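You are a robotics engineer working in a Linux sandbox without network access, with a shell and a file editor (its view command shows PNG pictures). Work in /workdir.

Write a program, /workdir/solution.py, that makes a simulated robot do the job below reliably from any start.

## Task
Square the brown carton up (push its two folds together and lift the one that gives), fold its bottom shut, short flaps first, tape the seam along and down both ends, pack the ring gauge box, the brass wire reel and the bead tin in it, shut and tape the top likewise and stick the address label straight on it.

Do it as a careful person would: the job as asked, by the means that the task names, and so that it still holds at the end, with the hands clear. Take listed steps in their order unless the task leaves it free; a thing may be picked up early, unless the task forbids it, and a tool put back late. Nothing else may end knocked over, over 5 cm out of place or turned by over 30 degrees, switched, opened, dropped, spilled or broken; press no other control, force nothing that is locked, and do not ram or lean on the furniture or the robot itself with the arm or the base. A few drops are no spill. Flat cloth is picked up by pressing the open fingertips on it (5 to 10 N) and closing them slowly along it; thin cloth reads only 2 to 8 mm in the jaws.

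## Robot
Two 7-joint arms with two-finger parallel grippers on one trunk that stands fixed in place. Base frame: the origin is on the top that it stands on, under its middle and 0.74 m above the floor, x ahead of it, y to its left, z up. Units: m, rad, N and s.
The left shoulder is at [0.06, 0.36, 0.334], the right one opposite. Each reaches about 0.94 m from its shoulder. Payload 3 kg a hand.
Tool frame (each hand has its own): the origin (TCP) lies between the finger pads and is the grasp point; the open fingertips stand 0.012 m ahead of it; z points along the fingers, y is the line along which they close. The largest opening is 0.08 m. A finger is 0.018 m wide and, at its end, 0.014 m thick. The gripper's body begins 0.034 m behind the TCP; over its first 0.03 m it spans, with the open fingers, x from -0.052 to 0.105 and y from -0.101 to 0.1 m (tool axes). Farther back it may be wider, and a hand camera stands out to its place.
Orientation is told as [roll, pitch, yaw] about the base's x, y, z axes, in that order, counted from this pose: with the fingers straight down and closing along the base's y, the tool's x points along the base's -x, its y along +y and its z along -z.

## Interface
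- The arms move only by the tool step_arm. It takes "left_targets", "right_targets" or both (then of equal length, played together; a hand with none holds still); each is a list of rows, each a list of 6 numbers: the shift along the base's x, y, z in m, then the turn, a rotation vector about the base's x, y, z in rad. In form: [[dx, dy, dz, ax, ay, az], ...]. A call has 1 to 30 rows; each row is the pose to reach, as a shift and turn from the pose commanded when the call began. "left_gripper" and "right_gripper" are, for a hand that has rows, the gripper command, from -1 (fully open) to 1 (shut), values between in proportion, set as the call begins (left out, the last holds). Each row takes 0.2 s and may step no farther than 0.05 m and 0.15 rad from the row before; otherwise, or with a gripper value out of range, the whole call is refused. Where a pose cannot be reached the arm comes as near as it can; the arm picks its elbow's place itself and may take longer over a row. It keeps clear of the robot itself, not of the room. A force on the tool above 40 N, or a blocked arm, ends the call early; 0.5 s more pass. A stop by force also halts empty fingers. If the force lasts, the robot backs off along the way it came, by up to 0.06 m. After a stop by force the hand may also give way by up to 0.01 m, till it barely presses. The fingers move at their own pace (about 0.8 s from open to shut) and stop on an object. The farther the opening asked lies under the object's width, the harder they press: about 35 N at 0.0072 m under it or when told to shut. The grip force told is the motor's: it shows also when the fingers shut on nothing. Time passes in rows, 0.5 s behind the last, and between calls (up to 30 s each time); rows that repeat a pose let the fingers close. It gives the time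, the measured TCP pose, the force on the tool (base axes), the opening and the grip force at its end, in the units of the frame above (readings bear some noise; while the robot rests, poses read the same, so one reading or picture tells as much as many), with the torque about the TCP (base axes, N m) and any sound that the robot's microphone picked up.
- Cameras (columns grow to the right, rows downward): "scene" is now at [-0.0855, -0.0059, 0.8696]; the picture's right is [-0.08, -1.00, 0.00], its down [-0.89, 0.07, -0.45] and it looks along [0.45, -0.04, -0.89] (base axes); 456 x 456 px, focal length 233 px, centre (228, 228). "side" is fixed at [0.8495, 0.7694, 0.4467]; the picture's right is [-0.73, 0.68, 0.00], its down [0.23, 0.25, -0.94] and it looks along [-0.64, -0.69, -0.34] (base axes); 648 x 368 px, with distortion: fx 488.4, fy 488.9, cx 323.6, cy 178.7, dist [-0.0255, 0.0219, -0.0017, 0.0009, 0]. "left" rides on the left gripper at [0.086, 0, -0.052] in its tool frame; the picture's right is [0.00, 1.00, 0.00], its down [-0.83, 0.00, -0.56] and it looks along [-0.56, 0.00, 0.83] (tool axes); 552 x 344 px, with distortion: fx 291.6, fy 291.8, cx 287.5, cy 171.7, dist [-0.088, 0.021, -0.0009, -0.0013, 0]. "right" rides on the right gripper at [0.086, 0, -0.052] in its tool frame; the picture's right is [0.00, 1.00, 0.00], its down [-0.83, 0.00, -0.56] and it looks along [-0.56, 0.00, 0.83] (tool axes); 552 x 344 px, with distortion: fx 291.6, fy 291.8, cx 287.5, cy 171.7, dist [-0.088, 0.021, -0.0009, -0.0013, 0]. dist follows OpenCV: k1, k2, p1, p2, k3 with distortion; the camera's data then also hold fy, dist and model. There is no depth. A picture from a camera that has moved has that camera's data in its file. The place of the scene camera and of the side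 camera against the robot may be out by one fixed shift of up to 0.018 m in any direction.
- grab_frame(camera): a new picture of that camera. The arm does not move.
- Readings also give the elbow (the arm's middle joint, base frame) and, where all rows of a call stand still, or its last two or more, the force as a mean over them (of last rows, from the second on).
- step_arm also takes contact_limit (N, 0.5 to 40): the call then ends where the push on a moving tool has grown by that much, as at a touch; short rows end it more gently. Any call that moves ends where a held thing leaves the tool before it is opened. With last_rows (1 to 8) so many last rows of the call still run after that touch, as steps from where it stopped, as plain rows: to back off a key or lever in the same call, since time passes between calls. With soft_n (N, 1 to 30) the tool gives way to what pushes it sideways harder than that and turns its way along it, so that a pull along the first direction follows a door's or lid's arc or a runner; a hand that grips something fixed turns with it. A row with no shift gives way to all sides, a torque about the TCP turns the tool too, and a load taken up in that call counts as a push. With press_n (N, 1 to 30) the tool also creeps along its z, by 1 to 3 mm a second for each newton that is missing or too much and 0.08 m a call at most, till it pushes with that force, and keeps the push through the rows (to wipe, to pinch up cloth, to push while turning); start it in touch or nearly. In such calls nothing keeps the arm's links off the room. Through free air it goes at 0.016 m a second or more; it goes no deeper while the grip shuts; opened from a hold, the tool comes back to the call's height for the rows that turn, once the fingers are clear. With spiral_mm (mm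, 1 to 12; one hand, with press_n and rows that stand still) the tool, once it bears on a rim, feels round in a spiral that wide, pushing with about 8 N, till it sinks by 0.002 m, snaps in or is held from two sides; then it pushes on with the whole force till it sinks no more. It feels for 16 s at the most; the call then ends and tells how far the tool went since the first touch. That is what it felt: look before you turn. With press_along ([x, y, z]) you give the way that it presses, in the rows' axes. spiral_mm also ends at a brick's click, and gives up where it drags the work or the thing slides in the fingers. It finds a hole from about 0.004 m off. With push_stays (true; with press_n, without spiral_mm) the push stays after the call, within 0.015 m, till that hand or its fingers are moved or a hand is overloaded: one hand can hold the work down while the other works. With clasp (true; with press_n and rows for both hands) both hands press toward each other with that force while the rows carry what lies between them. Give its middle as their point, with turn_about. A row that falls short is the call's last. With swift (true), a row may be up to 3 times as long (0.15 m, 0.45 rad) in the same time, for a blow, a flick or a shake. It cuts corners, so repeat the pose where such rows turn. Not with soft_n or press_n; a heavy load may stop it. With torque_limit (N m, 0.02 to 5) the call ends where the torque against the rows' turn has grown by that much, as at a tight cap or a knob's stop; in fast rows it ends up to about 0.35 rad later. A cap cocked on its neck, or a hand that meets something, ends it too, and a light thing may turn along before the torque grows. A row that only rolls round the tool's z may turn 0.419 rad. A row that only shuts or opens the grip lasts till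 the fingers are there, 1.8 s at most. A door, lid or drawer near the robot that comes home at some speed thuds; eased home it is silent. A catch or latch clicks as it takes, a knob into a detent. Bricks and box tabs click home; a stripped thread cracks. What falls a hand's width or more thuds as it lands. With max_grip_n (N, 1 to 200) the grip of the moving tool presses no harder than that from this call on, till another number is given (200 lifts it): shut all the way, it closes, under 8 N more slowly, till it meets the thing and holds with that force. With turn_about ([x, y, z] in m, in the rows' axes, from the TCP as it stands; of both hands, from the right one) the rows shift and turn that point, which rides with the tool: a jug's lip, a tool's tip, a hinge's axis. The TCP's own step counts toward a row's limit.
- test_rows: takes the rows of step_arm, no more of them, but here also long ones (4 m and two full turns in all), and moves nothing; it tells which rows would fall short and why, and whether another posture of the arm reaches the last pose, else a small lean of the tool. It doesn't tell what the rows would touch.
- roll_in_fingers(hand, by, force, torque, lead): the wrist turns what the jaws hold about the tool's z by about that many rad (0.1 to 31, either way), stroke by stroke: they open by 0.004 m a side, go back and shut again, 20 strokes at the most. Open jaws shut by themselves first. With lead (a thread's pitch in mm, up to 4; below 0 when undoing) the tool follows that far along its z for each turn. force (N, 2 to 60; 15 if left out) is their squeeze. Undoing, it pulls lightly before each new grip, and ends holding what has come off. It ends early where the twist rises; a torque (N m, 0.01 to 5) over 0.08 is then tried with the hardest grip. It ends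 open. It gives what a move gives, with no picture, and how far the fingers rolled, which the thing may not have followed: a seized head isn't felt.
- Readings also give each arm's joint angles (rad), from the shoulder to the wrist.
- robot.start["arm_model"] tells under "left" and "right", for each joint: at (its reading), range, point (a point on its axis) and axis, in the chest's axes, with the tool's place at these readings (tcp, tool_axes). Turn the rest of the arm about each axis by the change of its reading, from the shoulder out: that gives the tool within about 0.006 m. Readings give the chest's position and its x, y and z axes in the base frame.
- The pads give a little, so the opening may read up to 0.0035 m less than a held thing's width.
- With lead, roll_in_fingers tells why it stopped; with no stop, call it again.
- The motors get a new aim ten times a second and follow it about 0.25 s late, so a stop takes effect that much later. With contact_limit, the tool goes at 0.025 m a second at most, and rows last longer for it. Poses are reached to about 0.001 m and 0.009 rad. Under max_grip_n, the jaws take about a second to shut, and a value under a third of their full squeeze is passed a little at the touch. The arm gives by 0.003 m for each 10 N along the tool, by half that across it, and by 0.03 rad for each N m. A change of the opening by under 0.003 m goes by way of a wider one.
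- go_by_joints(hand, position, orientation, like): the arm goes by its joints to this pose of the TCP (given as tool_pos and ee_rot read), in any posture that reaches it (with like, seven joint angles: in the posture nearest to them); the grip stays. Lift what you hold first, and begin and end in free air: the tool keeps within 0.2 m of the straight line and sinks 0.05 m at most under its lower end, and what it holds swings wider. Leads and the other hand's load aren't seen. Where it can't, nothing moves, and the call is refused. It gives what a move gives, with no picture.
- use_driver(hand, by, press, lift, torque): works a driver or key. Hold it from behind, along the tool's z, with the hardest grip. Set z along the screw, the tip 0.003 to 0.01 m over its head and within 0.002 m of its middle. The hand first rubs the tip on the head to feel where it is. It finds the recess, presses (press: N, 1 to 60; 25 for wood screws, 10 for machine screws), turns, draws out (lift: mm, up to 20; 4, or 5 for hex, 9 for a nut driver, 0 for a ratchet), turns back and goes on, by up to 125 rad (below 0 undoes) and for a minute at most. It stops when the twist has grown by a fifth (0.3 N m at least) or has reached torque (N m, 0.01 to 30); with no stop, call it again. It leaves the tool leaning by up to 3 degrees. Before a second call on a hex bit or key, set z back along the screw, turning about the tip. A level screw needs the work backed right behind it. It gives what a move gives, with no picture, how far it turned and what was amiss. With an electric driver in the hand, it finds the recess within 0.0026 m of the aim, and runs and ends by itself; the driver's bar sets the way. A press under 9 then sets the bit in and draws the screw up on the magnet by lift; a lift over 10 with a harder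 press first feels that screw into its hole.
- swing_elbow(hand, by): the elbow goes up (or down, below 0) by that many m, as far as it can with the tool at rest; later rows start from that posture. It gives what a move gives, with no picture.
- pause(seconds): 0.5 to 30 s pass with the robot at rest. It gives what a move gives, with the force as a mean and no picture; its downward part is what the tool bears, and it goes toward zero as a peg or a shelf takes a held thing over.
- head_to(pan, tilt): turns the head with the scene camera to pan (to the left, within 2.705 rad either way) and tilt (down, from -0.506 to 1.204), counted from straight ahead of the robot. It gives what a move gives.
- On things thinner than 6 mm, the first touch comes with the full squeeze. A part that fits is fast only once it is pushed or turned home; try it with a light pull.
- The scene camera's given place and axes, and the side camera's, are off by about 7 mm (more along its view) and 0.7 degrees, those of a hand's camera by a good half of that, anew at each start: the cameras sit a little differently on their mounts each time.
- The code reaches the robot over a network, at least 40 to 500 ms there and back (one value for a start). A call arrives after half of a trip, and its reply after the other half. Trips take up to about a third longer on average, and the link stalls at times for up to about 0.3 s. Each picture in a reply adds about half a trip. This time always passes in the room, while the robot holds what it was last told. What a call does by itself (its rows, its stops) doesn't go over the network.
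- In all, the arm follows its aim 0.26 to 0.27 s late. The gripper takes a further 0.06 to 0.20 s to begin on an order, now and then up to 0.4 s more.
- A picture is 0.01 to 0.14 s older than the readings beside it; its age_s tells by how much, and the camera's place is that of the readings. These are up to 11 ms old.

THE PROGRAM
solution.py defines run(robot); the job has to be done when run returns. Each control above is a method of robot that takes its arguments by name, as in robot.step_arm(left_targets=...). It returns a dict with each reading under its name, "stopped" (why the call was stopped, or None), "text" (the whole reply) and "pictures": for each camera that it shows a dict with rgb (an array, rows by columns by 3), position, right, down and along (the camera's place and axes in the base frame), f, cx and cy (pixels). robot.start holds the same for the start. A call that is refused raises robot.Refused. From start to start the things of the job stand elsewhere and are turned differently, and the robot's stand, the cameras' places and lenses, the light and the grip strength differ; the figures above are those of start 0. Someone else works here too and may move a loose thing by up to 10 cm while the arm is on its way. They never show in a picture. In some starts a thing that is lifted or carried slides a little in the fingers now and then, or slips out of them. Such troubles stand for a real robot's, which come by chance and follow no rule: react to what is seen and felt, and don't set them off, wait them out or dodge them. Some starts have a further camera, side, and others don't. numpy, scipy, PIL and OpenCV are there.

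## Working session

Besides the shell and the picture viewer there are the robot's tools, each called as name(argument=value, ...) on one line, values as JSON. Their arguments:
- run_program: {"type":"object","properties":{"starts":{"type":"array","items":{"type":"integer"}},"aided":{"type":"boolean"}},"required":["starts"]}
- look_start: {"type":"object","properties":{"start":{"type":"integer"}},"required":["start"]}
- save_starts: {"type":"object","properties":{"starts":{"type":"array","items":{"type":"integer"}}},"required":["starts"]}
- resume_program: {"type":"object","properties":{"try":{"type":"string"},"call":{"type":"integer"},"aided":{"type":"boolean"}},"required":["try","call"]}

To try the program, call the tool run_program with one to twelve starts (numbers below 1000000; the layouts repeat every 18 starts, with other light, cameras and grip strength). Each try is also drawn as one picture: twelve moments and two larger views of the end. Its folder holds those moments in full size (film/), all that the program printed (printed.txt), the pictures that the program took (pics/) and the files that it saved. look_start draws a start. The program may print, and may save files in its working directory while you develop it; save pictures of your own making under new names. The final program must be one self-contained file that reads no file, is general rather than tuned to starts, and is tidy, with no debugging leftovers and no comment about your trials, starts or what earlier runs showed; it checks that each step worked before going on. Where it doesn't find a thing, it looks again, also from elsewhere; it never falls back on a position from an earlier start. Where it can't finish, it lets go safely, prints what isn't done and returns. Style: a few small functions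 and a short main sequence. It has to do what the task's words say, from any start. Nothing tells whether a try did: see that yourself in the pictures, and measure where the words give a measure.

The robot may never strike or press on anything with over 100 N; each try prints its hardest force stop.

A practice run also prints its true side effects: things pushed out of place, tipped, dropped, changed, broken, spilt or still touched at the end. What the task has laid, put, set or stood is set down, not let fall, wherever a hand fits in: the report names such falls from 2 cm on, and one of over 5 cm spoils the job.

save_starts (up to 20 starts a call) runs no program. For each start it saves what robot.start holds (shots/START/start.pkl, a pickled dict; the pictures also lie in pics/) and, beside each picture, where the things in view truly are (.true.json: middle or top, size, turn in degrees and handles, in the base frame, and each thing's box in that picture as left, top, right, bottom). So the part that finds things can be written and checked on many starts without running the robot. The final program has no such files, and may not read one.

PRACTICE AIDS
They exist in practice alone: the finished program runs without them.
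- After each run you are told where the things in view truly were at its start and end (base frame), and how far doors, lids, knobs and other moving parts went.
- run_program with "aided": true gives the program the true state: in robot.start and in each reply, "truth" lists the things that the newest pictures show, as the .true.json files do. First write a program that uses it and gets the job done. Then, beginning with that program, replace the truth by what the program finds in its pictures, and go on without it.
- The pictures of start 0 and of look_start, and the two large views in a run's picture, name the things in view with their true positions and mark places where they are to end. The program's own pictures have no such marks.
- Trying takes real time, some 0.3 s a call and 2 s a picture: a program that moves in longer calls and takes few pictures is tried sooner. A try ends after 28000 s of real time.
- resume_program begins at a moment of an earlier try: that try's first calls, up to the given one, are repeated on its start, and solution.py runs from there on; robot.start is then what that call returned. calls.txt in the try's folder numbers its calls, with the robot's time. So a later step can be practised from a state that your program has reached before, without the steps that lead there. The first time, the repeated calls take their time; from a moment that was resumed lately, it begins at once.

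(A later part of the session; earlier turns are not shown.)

```bash
cd /workdir; wc -l src/*
```

```text
  219 src/10_core.py
  121 src/20_sight.py
  143 src/25_things.py
   90 src/30_square.py
  159 src/40_shut.py
   66 src/50_turn.py
   97 src/60_pack.py
   46 src/70_label.py
    1 src/90_main.py
  942 total
```

```bash
cd /workdir; cat src/10_core.py src/20_sight.py
```

```text
"""Squares a flat carton up, shuts and tapes its bottom, packs it, shuts and tapes its top and labels it.

Poses are 4 x 4 matrices in the base frame; lengths are in m and angles in degrees.
"""
import cv2
import numpy as np
from scipy.spatial.transform import Rotation

LONG, WIDE, WALL, FLAP, CARD = 0.21, 0.15, 0.101, 0.075, 0.004
FLAP_TIP = WALL / 2 + FLAP
X, Y, Z = np.eye(3)
DOWN = np.diag([-1.0, 1.0, -1.0, 1.0])
SIDE = {'left': 1, 'right': -1}
SHOULDER = {'left': np.array([0.06, 0.36, 0.334]), 'right': np.array([0.06, -0.36, 0.334])}
ITEMS = {'ring gauge box': (0.085, 0.045, 0.03), 'bead tin': (0.047, 0.047, 0.028), 'brass wire reel': (0.05, 0.05, 0.026)}
OPEN = 0.08
PARK_JOINTS = [-0.06, -0.38, 0.06, 2.48, 0.02, 1.05, -0.02]


class Trouble(Exception):
    """A step did not work."""


def require(condition, message):
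    if not condition:
        raise Trouble(message)


# ---------------------------------------------------------------- geometry

def sin(angle):
    return np.sin(np.radians(angle))


def cos(angle):
    return np.cos(np.radians(angle))


def at(x=0.0, y=0.0, z=0.0):
    pose = np.eye(4)
    pose[:3, 3] = x, y, z
    return pose


def spin(vector):
    """The turn by a rotation vector given in degrees."""
    pose = np.eye(4)
    pose[:3, :3] = Rotation.from_rotvec(np.radians(vector)).as_matrix()
    return pose


def rx(angle):
    return spin(angle * X)


def ry(angle):
    return spin(angle * Y)


def rz(angle):
    return spin(angle * Z)


def inv(pose):
    return np.linalg.inv(pose)


def place(pose):
    return pose[:3, 3]


def heading(pose):
    return np.degrees(np.arctan2(pose[1, 0], pose[0, 0]))


def apart(a, b):
    """Distance and angle between two poses."""
    turn = Rotation.from_matrix(a[:3, :3].T @ b[:3, :3]).magnitude()
    return np.linalg.norm(place(a) - place(b)), np.degrees(turn)


def tool(x=0.0, y=0.0, z=0.0, roll=0, pitch=0, yaw=0):
    """Fingers down, twisted by yaw, then leaned with the wrist toward +x (pitch) and toward -y (roll)."""
    return at(x, y, z) @ rx(roll) @ ry(pitch) @ rz(yaw) @ DOWN


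def raised(pose, height):
    return at(z=height) @ pose


def backed(pose, distance):
    return pose @ at(z=-distance)


def touching(point, normal, turn, opening=0.0):
    """The tool pose, turned as given, whose fingertips touch a plane at that point."""
    side = np.clip(-6 * turn[:3, :3].T @ normal, -1, 1)
    return at(*point) @ turn @ at(-0.009 * side[0], -(0.014 + opening / 2) * side[1], -0.012)


def unwound(hand, pose):
    """Place, lean and twist of a tool pose; the twist is counted within the range of that hand's wrist."""
    axis = np.cross(-Z, pose[:3, 2])
    lean = axis / max(np.linalg.norm(axis), 1e-9) * np.degrees(np.arccos(np.clip(-pose[2, 2], -1, 1)))
    middle = -70 * SIDE[hand]
    twist = (heading(spin(-lean) @ pose @ DOWN) - middle + 180) % 360 - 180 + middle
    return np.r_[place(pose), lean, twist]


def wound(vector):
    return at(*vector[:3]) @ spin(vector[3:6]) @ rz(vector[6]) @ DOWN


# ---------------------------------------------------------------- the robot

class Rig:
    """The robot, moved by absolute poses."""

    def __init__(self, robot):
        self.robot = robot
        self.state = robot.start
        self.correction = dict.fromkeys(SIDE, np.eye(4))
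        self.things = {}

    def call(self, control, **arguments):
        self.state = getattr(self.robot, control)(**arguments)

    def pose(self, hand):
        turn = Rotation.from_euler('xyz', self.state[hand + '_ee_rot']).as_rotvec()
        return at(*self.state[hand + '_tool_pos']) @ spin(np.degrees(turn)) @ DOWN

    def force(self, hand):
        return np.array(self.state[hand + '_contact_force'])

    def opening(self, hand):
        return self.state[hand + '_opening']

    def aim(self, hand):
        """The commanded pose: the measured one without what the arm gives under its load."""
        pose, force = self.pose(hand), self.force(hand)
        give = 0.00015 * (force + pose[:3, 2] * (force @ pose[:3, 2]))
        return at(*(place(pose) - give)) @ spin(-1.7 * np.array(self.state[hand + '_torque'])) @ at(*-place(pose)) @ pose

    def rows(self, paths, step, swing):
        """One call's rows toward the waypoints; those that it reaches are taken off the paths."""
        start = {hand: self.aim(hand) for hand in paths}
        last = {hand: unwound(hand, start[hand]) for hand in paths}
        rows = {hand: [] for hand in paths}
        count = 0
        while all(paths.values()):
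            way = {hand: 0 * last[hand] if path[0] is None else unwound(hand, path[0]) - last[hand]
                   for hand, path in paths.items()}
            parts = 1 + int(max(max(np.linalg.norm(w[:3]) / step, (np.linalg.norm(w[3:6]) + abs(w[6])) / swing)
                                for w in way.values()))
            for _ in range(parts):
                ahead = {hand: wound(last[hand] + way[hand] / parts) for hand in paths}
                if count == 30 or any(apart(ahead[hand], start[hand])[1] > 160 for hand in paths):
                    return rows, last
                count += 1
                for hand in paths:
                    last[hand] = last[hand] + way[hand] / parts
                    turn = Rotation.from_matrix(ahead[hand][:3, :3] @ start[hand][:3, :3].T).as_rotvec()
                    rows[hand].append(np.r_[place(ahead[hand]) - place(start[hand]), turn].tolist())
            for path in paths.values():
                path.pop(0)
        return rows, last

    def move(self, left=None, right=None, grip=None, step=0.04, swing=7.5, **options):
        """Moves the hands through their waypoints (None holds still for a row); False if a touch ended it."""
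        paths = {hand: list(path) for hand, path in (('left', left), ('right', right)) if path is not None}
        longest = max(map(len, paths.values()))
        for path in paths.values():
            path += [None] * (longest - len(path))
        if grip is not None:
            openings = grip if isinstance(grip, dict) else dict.fromkeys(paths, grip)
            options.update({hand + '_gripper': 1 - 2 * opening / OPEN for hand, opening in openings.items()})
        while all(paths.values()):
            rows, ends = self.rows(paths, step, swing)
            self.call('step_arm', **{hand + '_targets': rows[hand] for hand in rows}, **options)
            if self.state['stopped']:
                require('as was asked' in self.state['stopped'], 'a move was ' + self.state['stopped'])
                return False
            for hand in paths:
                distance, angle = apart(self.pose(hand), wound(ends[hand]))
                require('press_n' in options or (distance < 0.012 and angle < 5), f'the {hand} hand fell short')
        return True

    def go(self, hand, *path, **options):
        return self.move(**{hand: path}, **options)

    def grip(self, hand, opening, **options):
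        self.go(hand, *[None] * 5, grip=opening, **options)
        return self.opening(hand)

    def posture(self, hand, pose, joints):
        """Goes to a pose nearby in the arm's posture nearest to these joint angles, in stages if need be."""
        angles = Rotation.from_matrix((pose @ DOWN)[:3, :3]).as_euler('xyz')
        start = np.array(self.state[hand + '_joint angles'])
        for part in (1, 0.3, 0.5, 0.75, 1):
            try:
                self.call('go_by_joints', hand=hand, position=place(pose).tolist(), orientation=angles.tolist(),
                          like=(start + part * (joints - start)).tolist())
            except self.robot.Refused:
                continue
            if part == 1:
                return
        self.go(hand, pose)

    def park(self, *hands):
        poses = {hand: tool(0.48, 0.36 * SIDE[hand], 0.33) for hand in hands}
        self.move(**{hand: [pose] for hand, pose in poses.items()}, grip=OPEN)
        for hand in hands:
            if np.abs(np.subtract(self.state[hand + '_joint angles'], PARK_JOINTS)).max() > 0.25:
                self.posture(hand, poses[hand], PARK_JOINTS)

    def view(self, hand):
        return View(self.robot.grab_frame(camera=hand)['pictures'][hand], self.correction[hand])


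# ---------------------------------------------------------------- sight
# A thing is found by laying a model of its edges and colours over the pictures of the hand cameras.

CAMERA = at(0.086, 0, -0.052) @ ry(-34.2) @ rz(90)

# Ranges of log(red / green), log(green / blue) and log(green), counted from the table's colour.
COLOURS = {
    'wood': ((-0.06, 0.05), (-0.06, 0.2), (-0.45, 0.3)),
    'card': ((0.015, 0.22), (-0.18, 0.2), (-1.8, -0.15)),
    'tape': ((0.12, 0.6), (0.06, 1.2), (-1.5, 0.1)),
    'red': ((0.5, 3), (-0.7, -0.1), (-3, 0)),
    'teal': ((-3, -0.3), (-0.65, -0.3), (-1.5, 0.5)),
    'yellow': ((-0.1, 0.15), (0.15, 2), (-0.6, 0.5)),
    'cream': ((-0.16, 0), (-0.32, 0.05), (-0.6, 0.4)),
    'white': ((-0.25, -0.05), (-0.6, -0.3), (-0.1, 1)),
    'grey': ((-0.28, -0.08), (-0.6, -0.3), (-0.75, -0.1)),
    'dark': ((-0.4, -0.03), (-0.8, -0.25), (-4, -0.55)),
}


def viewpoint(target, distance, roll=0, pitch=0, yaw=0):
    """The tool pose whose camera looks at the target from that far, leaned and twisted as in tool()."""
    return tool(*target, roll, pitch, yaw) @ at(z=-distance) @ rz(90) @ inv(CAMERA)


class View:
    """An undistorted picture, with its camera's pose, its colours and its edges."""

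    def __init__(self, picture, correction):
        self.pose = np.eye(4)
        self.pose[:3] = np.column_stack([picture[key] for key in ('right', 'down', 'along', 'position')])
        self.pose = self.pose @ correction
        self.lens = np.array([[picture['f'], 0, picture['cx']], [0, picture.get('fy', picture['f']), picture['cy']], [0, 0, 1]])
        rgb = cv2.undistort(picture['rgb'], self.lens, np.array(picture.get('dist', [0.0] * 5)))
        rgb = cv2.GaussianBlur(rgb.astype(np.float32), (0, 0), 0.8)
        tone = np.log(rgb + 6) @ np.float32([[1, 0, 0], [-1, 1, 1], [0, -1, 0]])
        warm = tone[(cv2.inRange(tone, (0, 0.33, 0), (0.3, 0.85, 9)) > 0) & (rgb[..., 0] < 245)]
        require(len(warm) > 500, 'the table is not in the picture')
        wooden = warm @ [-1, 1, 0.5]
        table = np.median(warm[wooden > np.percentile(wooden, 60)], axis=0)
        self.tone = tone - table
        mixed = rgb @ np.float32([[2, 0, 0], [-2, 2, 1], [0, -2, 0]]) / np.exp(table[2])
        slope = cv2.Sobel(mixed, -1, 1, 0) + 1j * cv2.Sobel(mixed, -1, 0, 1)
        size = np.sqrt((np.abs(slope) ** 2).sum(axis=2)) + 1e-6
        twice = (slope ** 2).sum(axis=2) / size / (1.4 * cv2.GaussianBlur(size, (0, 0), 2.5) + 0.2)
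        self.maps = {('edges', 0): np.dstack([twice.real, twice.imag]).astype(np.float32)}

    def map(self, name, blur):
        if (name, 0) not in self.maps:
            low, high = np.float32(COLOURS[name]).T
            inside = np.minimum(self.tone - low, high - self.tone) / np.float32([0.04, 0.08, 0.2])
            self.maps[name, 0] = np.clip(0.5 + inside, 0, 1).prod(axis=2)
        if (name, blur) not in self.maps:
            self.maps[name, blur] = cv2.GaussianBlur(self.maps[name, 0], (0, 0), blur)
        return self.maps[name, blur]

    def pixels(self, poses, points):
        seen = np.float32(self.lens @ inv(self.pose)[:3] @ poses) @ np.float32(np.c_[points, np.ones(len(points))].T)
        depth = np.maximum(seen[:, 2], 0.01)
        return seen[:, 0] / depth, seen[:, 1] / depth

    def match(self, poses, part, blur):
        """For each pose, how much of a model's part the picture shows, from 0 to 1."""
        name, _, points = part
        u, v = self.pixels(poses, points[:, :3])
        found = cv2.remap(self.map(name, blur), u, v, cv2.INTER_LINEAR)
        if name == 'edges':
            du, dv = np.subtract(self.pixels(poses, points[:, :3] + 0.003 * points[:, 3:]), (u, v))
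            found = (found[..., 0] * (dv * dv - du * du) - found[..., 1] * 2 * du * dv) / (du * du + dv * dv + 1e-9)
        return found.mean(axis=1)


def rectangle(length, width, frame=np.eye(4)):
    return [place(frame @ at(x * length / 2, y * width / 2)) for x, y in ((1, 1), (-1, 1), (-1, -1), (1, -1), (1, 1))]


def circle(radius, frame=np.eye(4)):
    return [place(frame @ rz(angle) @ at(radius)) for angle in range(0, 361, 15)]


def edges(*lines, spacing=0.012, weight=1.5):
    """The part of a model that is made of edges along these polylines."""
    points = []
    for start, end in (pair for line in lines for pair in zip(np.array(line), np.array(line)[1:])):
        length = np.linalg.norm(end - start)
        count = max(1, round(length / spacing))
        points += [np.r_[start + (end - start) * (k + 0.5) / count, (end - start) / length] for k in range(count)]
    return 'edges', weight, np.array(points)


def patch(colour, *outlines, sizes=(0.3, 0.6, 0.85), weight=1.0):
    """The part of a model that has this colour: its outlines, shrunk or grown to these sizes."""
    rings = [np.mean(line[1:], axis=0) * (1 - size) + size * np.array(line) for line in outlines for size in sizes]
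    around = sum(np.linalg.norm(np.diff(ring, axis=0), axis=1).sum() for ring in rings)
    return colour, weight, edges(*rings, spacing=around / 80)[2]


def fit(views, model, guess, reach, tries=20000):
    """The pose within reach (x, y, z, turn, shear) of the guess that suits the views best, and how well (up to 1)."""
    def poses(steps):
        x, y, z, turn, shear = steps.T
        none = 0 * x
        moves = [[cos(turn + shear), -sin(turn), none, x], [sin(turn + shear), cos(turn), none, y],
                 [none, none, none + 1, z], [none, none, none, none + 1]]
        return guess @ middle @ np.moveaxis(moves, 2, 0) @ inv(middle)

    points = np.vstack([part[2][:, :3] for part in model])
    middle, radius = at(*points.mean(axis=0)), np.hypot(*points.std(axis=0)[:2])
    pixel = np.linalg.norm(place(guess @ middle) - place(views[0].pose)) / views[0].lens[0, 0]
    stride = pixel * np.array([1, 1, 1, 57 / radius, 57 / radius])
    random, reach = np.random.default_rng(0), np.array(reach)
    steps = random.uniform(-1, 1, (tries, 5)) * reach
    for blur, kept in zip(np.geomspace(min(9, radius / pixel / 4), 0.7, 11), (200, 150, 100, 70, 50, 30, 20, 10, 5, 3, 1)):
        trial = poses(steps)
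        scores = sum(part[1] * view.match(trial, part, round(blur, 1)) for part in model for view in views)
        best = steps[np.argsort(-scores)[:kept]]
        noise = random.normal(size=(800, 5)) * random.uniform(0.1, 1, (800, 1)) * stride * blur ** 1.3
        steps = np.clip(np.r_[best, best[random.integers(kept, size=800)] + noise], -reach, reach)
    return poses(best)[0], scores.max() / len(views) / sum(max(part[1], 0) for part in model)
```

```bash
cd /workdir; cat src/25_things.py src/30_square.py
```

```text
def finger_model():
    """The dark pads of the open fingers, in the camera's frame."""
    pad = [(0, 0.0375, 0.0066), (0.009, 0.0387, 0.0093), (0.009, 0.0492, 0.0095), (0.009, 0.0493, -0.0055),
           (-0.009, 0.0486, -0.0054), (-0.009, 0.0404, -0.0052)]
    pads = [[place(inv(CAMERA) @ at(x, side * y, z)) for x, y, z in pad + pad[:1]] for side in (1, -1)]
    return [edges(*[line[:-1] for line in pads], spacing=0.002), patch('dark', *pads, weight=0.3), patch('white', *pads, weight=-0.3)]


def edge_model():
    def line(x):
        return [(x, -0.4, 0), (x, 0.4, 0)]
    return [edges(line(0)), ('wood', 0.5, edges(line(-0.008), line(-0.03))[2]),
            ('wood', -1, edges(line(0.008), line(0.03))[2])]


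def flat_model():
    outline = rectangle(2 * FLAP_TIP, LONG + WIDE, at(0, (LONG + WIDE) / 2, 0.009))
    creases = [[(x, 0, 0.011), (x, LONG + WIDE, 0.011)] for x in (-WALL / 2, WALL / 2)]
    slots = [[(-FLAP_TIP, WIDE, 0.011), (FLAP_TIP, WIDE, 0.011)]]
    return [edges(outline), edges(*creases, *slots, weight=1), patch('card', outline, sizes=(0.3, 0.6, 0.8, 0.95))]


def standing_model(rim, front, others):
    """The carton with its front flap and its other upper flaps folded in by these angles."""
    x, y, foot = WIDE / 2 + CARD / 2, LONG / 2 + CARD / 2, rim - WALL
    corners = [[(a * x, b * y, max(foot - FLAP, 0)), (a * x, b * y, rim)] for a in (1, -1) for b in (1, -1)]
    if others == 90:
        faces = [rectangle(WIDE + 0.002, LONG, at(z=rim + 0.001))]
    else:
        faces = [rectangle(FLAP, LONG - CARD, rz(turn) @ at(x, 0, rim) @ ry(-90 - angle) @ at(FLAP / 2))
                 for turn, angle in ((0, front), (180, others))]
        faces += [rectangle(FLAP, WIDE - CARD, rz(turn) @ at(y, 0, rim - CARD) @ ry(-90 - others) @ at(FLAP / 2)) for turn in (90, -90)]
    rims = faces if others == 90 else [face[3:] for face in faces]
    return [edges(*rims), edges(*corners, weight=0.5), patch('card', *faces, sizes=(0.5, 0.9), weight=0.7)]


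def gun_model():
    roll, handle = at(0.105, -0.0534, 0.027), rectangle(0.129, 0.021, at(0.229, -0.026, 0.014))
    return [edges(circle(0.054, roll), circle(0.037, roll), handle, spacing=0.008), patch('red', circle(0.037, roll), weight=0.5),
            patch('red', handle), patch('tape', circle(0.045, roll), sizes=(1,), weight=0.5)]


def tray_model():
    outline = rectangle(0.18, 0.18)
    return [edges(outline), patch('grey', outline, sizes=(0.75, 0.85)), patch('wood', outline, sizes=(1.2,), weight=0.3)]


def item_model(name):
    length, width, height = ITEMS[name]
    top = at(z=height / 2)
    if name == 'ring gauge box':
        outline = rectangle(length, width, top)
        return [edges(outline, spacing=0.005), patch('yellow', outline, weight=0.5), patch('grey', outline, weight=-0.7),
                patch('card', outline, weight=-0.5), patch('wood', outline, sizes=(1.25,), weight=-0.3)]
    outline = circle(width / 2, top)
    if name == 'bead tin':
        return [edges(outline), patch('teal', outline)]
    return [edges(outline, circle(0.0155, top)), patch('cream', outline, sizes=(0.45,), weight=0.5),
            patch('dark', outline, sizes=(0.85,), weight=0.5)]


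def label_model(in_feeder):
    outline = rectangle(0.114, 0.076, at(z=0.002))
    feeder = rectangle(0.108, 0.118, at(-0.03))[:4]
    label = [edges(outline, spacing=0.006), patch('white', outline, sizes=(0.5, 0.93))]
    return label + [edges(feeder, weight=1), patch('dark', feeder, sizes=(0.85,), weight=0.5)] * in_feeder


# Each thing's model, and the height of its frame above the table.
MODELS = {'flat carton': (flat_model(), 0), 'tape gun': (gun_model(), 0.029), 'address label': (label_model(True), 0.075),
          'tray': (tray_model(), 0.012), **{name: (item_model(name), 0.004 + ITEMS[name][2] / 2) for name in ITEMS}}
FOUND = 0.4


def middle_of(name):
    return at(*np.vstack([part[2][:, :2] for part in MODELS[name][0]]).mean(axis=0))


def over(target, distance, hand):
    """A viewpoint above the target, leaned where the target lies near the robot."""
    pitch = np.clip(np.degrees(np.arctan2(0.28 - target[0], distance)), 10, 35)
    return viewpoint(target, distance, pitch=pitch, roll=-10 * SIDE[hand] * (abs(target[1]) > 0.45))


def best_place(view, name):
    """Where in the whole view a thing is most likely, and how well it fits there."""
    model, height = MODELS[name]
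    target = place(view.pose @ at(z=(height - view.pose[2, 3]) / view.pose[2, 2]))
    return fit([view], model, at(*target) @ inv(middle_of(name)), (0.25, 0.38, 0, 180, 0))


def search(rig, hand, name):
    """Looks for a thing from one place after another."""
    for x, y in ((0.25, 0.15), (0.1, 0.1), (0.15, 0.55), (0.45, 0.3), (0.3, -0.1)):
        rig.go(hand, over((x, y * SIDE[hand], 0), 0.45, hand))
        pose, score = best_place(rig.view(hand), name)
        if score > FOUND + 0.05:
            rig.things[name] = pose
            return pose
    raise Trouble(f'the {name} is not to be seen')


def glance(rig, view, name, reach=0.13):
    """Brings the known place of a thing up to date; False if the view does not show it near there."""
    pose, score = fit([view], MODELS[name][0], rig.things[name], (reach, reach, 0, 700 * reach, 0))
    if score > FOUND:
        rig.things[name] = pose
    return score > FOUND


def look_at(rig, hand, name, distance):
    """Looks at a thing from above; searches for it if it is not where it was."""
    for _ in range(2):
        if name in rig.things:
            rig.go(hand, over(place(rig.things[name] @ middle_of(name)), distance, hand), grip=OPEN)
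            if glance(rig, rig.view(hand), name):
                return rig.things[name]
        search(rig, hand, name)
    return rig.things[name]


def survey(rig):
    """Sets the hand cameras right by the fingers in their pictures, and finds the things and the table's edge."""
    rig.move(*[[viewpoint((0.22, 0.27 * side, 0), 0.5, pitch=15)] for side in (1, -1)], grip=OPEN)
    for hand in SIDE:
        view = rig.view(hand)
        fingers, _ = fit([view], finger_model(), view.pose, (0.01, 0.012, 0.018, 1.2, 0), 3000)
        rig.correction[hand] = rig.correction[hand] @ inv(fingers) @ view.pose
    views = [rig.view(hand) for hand in SIDE]
    for name in ('flat carton', 'tape gun', 'address label', 'tray'):
        pose, score = max((best_place(view, name) for view in views), key=lambda found: found[1])
        if score > FOUND:
            rig.things[name] = pose
    edge, score = fit(views, edge_model(), at(0.38), (0.2, 0, 0, 50, 0), 3000)
    require(score > 0.3, "the table's edge is not to be seen")
    settle(rig, edge)


def settle(rig, edge):
    rig.edge = edge[0, 3]
    rig.spot = at(min(0.31, rig.edge - 0.089), 0.135) @ rz(-12)


# ---------------------------------------------------------------- squaring up
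# The frame of the flat carton lies on its right fold, with x toward the bottom flaps and y toward the left fold.

def drag_to_edge(rig):
    """Slides the flat carton under two fingertips until its bottom flaps stand over the table's edge."""
    goal = at(max(rig.edge - 0.113, 0.258), 0.035) @ rz(-8)
    press = tool(0, 0.14, 0.023, yaw=90)
    for _ in range(5):
        flat = look_at(rig, 'left', 'flat carton', 0.4)
        distance, angle = apart(flat, goal)
        if distance < 0.01 and angle < 3.5:
            return flat
        rig.move(left=[tool(0.48, 0.4, 0.33)], right=[raised(flat @ press, 0.12), raised(flat @ press, 0.02)], grip=OPEN)
        rig.go('right', flat @ press, step=0.005)
        rig.go('right', *[None] * 6, goal @ press, step=0.012, swing=3, press_n=16)
        rig.go('right', raised(goal @ press, 0.12), tool(0.45, -0.15, 0.3, yaw=45))
        rig.things['flat carton'] = goal
    raise Trouble('the flat carton does not slide to the edge')


def at_left_fold(flat, shear, above=0.002):
    """The left fingers against the left fold of a carton opened by that angle."""
    lever = WIDE if shear < 90 else 0.127
    across = LONG + lever * cos(shear) + CARD * sin(shear) + 0.014
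    return flat @ tool(0, across, max(0.0168, WIDE * sin(shear) + above), pitch=27)


def squeeze(rig, flat):
    """Pushes the two folds together and lifts the left one; gives the carton's frame as the fingers felt it."""
    stop = tool(0, -0.009, 0.0143, yaw=90)
    left, right = flat @ at(y=0.012) @ at_left_fold(at(), 0), flat @ at(y=-0.012) @ stop
    rig.move([raised(left, 0.12), raised(left, 0.015)], [raised(right, 0.12), raised(right, 0.015)], grip=0)
    rig.move([left], [right], step=0.004)
    rig.move([None] * 12, [None], clasp=True, press_n=20)
    felt = place(inv(flat) @ (rig.pose('left') + rig.pose('right') - left - right))[1] / 2
    flat = flat @ at(y=felt)
    for shears, force in ((range(2, 15, 2), 20), (range(14, 27, 2), 10)):
        path = [at_left_fold(flat, shear, 0.011) for shear in shears]
        offset = at(*(place(rig.aim('left')) - place(path[0]))[:2])
        rig.move([offset @ pose for pose in path], [None], clasp=True, press_n=force)
    rig.move([at_left_fold(flat, shear, 0.008) for shear in range(29, 51, 3)] + [None] * 15, [flat @ stop])
    rig.go('left', *[at_left_fold(flat, shear) for shear in range(46, 17, -4)], at(y=0.008) @ at_left_fold(flat, 18, -0.007))
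    return flat


def flap_grip(flat):
    """The right hand, level, at the free edge of the lower long flap."""
    return flat @ at(FLAP_TIP - 0.005, 0.13, CARD / 2) @ rz(-23) @ tool(pitch=90, yaw=90)


def open_fully(rig, flat):
    """Holds the lower flap and pushes the left fold past square, so that the walls spring back to square."""
    grip = flap_grip(flat)
    rig.go('right', flat @ tool(0, -0.02, 0.08, yaw=90), flat @ tool(0.16, -0.02, 0.15, pitch=30, yaw=90),
           raised(backed(grip, 0.04), 0.12), grip=0.014)
    rig.posture('right', raised(backed(grip, 0.04), 0.08), [0.6, 1.3, -0.1, 1.0, 1.3, 1.9, -0.8])
    rig.go('right', backed(grip, 0.035), step=0.02)
    rig.go('right', grip, step=0.008)
    require(rig.grip('right', 0) > 0.0003, 'the lower flap is not in the fingers')
    rig.go('left', *[at_left_fold(flat, shear, min(0.002, shear / 4000 - 0.011)) for shear in range(18, 139, 4)], None)
    rig.call('pause', seconds=15)
    require(np.linalg.norm(rig.force('left')) > 3, 'the left fold does not come along')
    rig.go('left', *[at_left_fold(flat, shear) for shear in range(128, 79, -6)])
    rig.go('left', raised(at(y=0.03) @ rig.pose('left'), 0.05), tool(0.48, 0.4, 0.33))


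def stand_up(rig, lying, upright, lift):
    """Turns the carton that the right hand holds by a flap from one pose to the other and sets it down."""
    held = inv(lying) @ rig.pose('right')
    start, end = lying @ held, upright @ held
    path = []
    for part in (0, 0.1, 0.2, 0.35, 0.5, 0.75, 1):
        pose = wound(unwound('right', start) * (1 - part) + unwound('right', end) * part)
        pose[2, 3] = lift(90 * part)
        path.append(pose)
    rig.go('right', *path, raised(end, 0.008), step=0.025, swing=5)
    rig.go('right', raised(end, -0.004), step=0.002, contact_limit=3)


def square_up(rig):
    flat = squeeze(rig, drag_to_edge(rig))
    open_fully(rig, flat)
    upright = rig.spot @ at(WIDE / 2 + CARD, -LONG / 2, FLAP_TIP + 0.0015) @ ry(-90)
    stand_up(rig, flat, upright, lambda turned: 0.03 + 0.246 * sin(turned))
    rig.grip('right', 0.03)
    rig.go('right', backed(rig.pose('right'), 0.06))
    rig.park('left', 'right')
    rig.box = rig.spot
```

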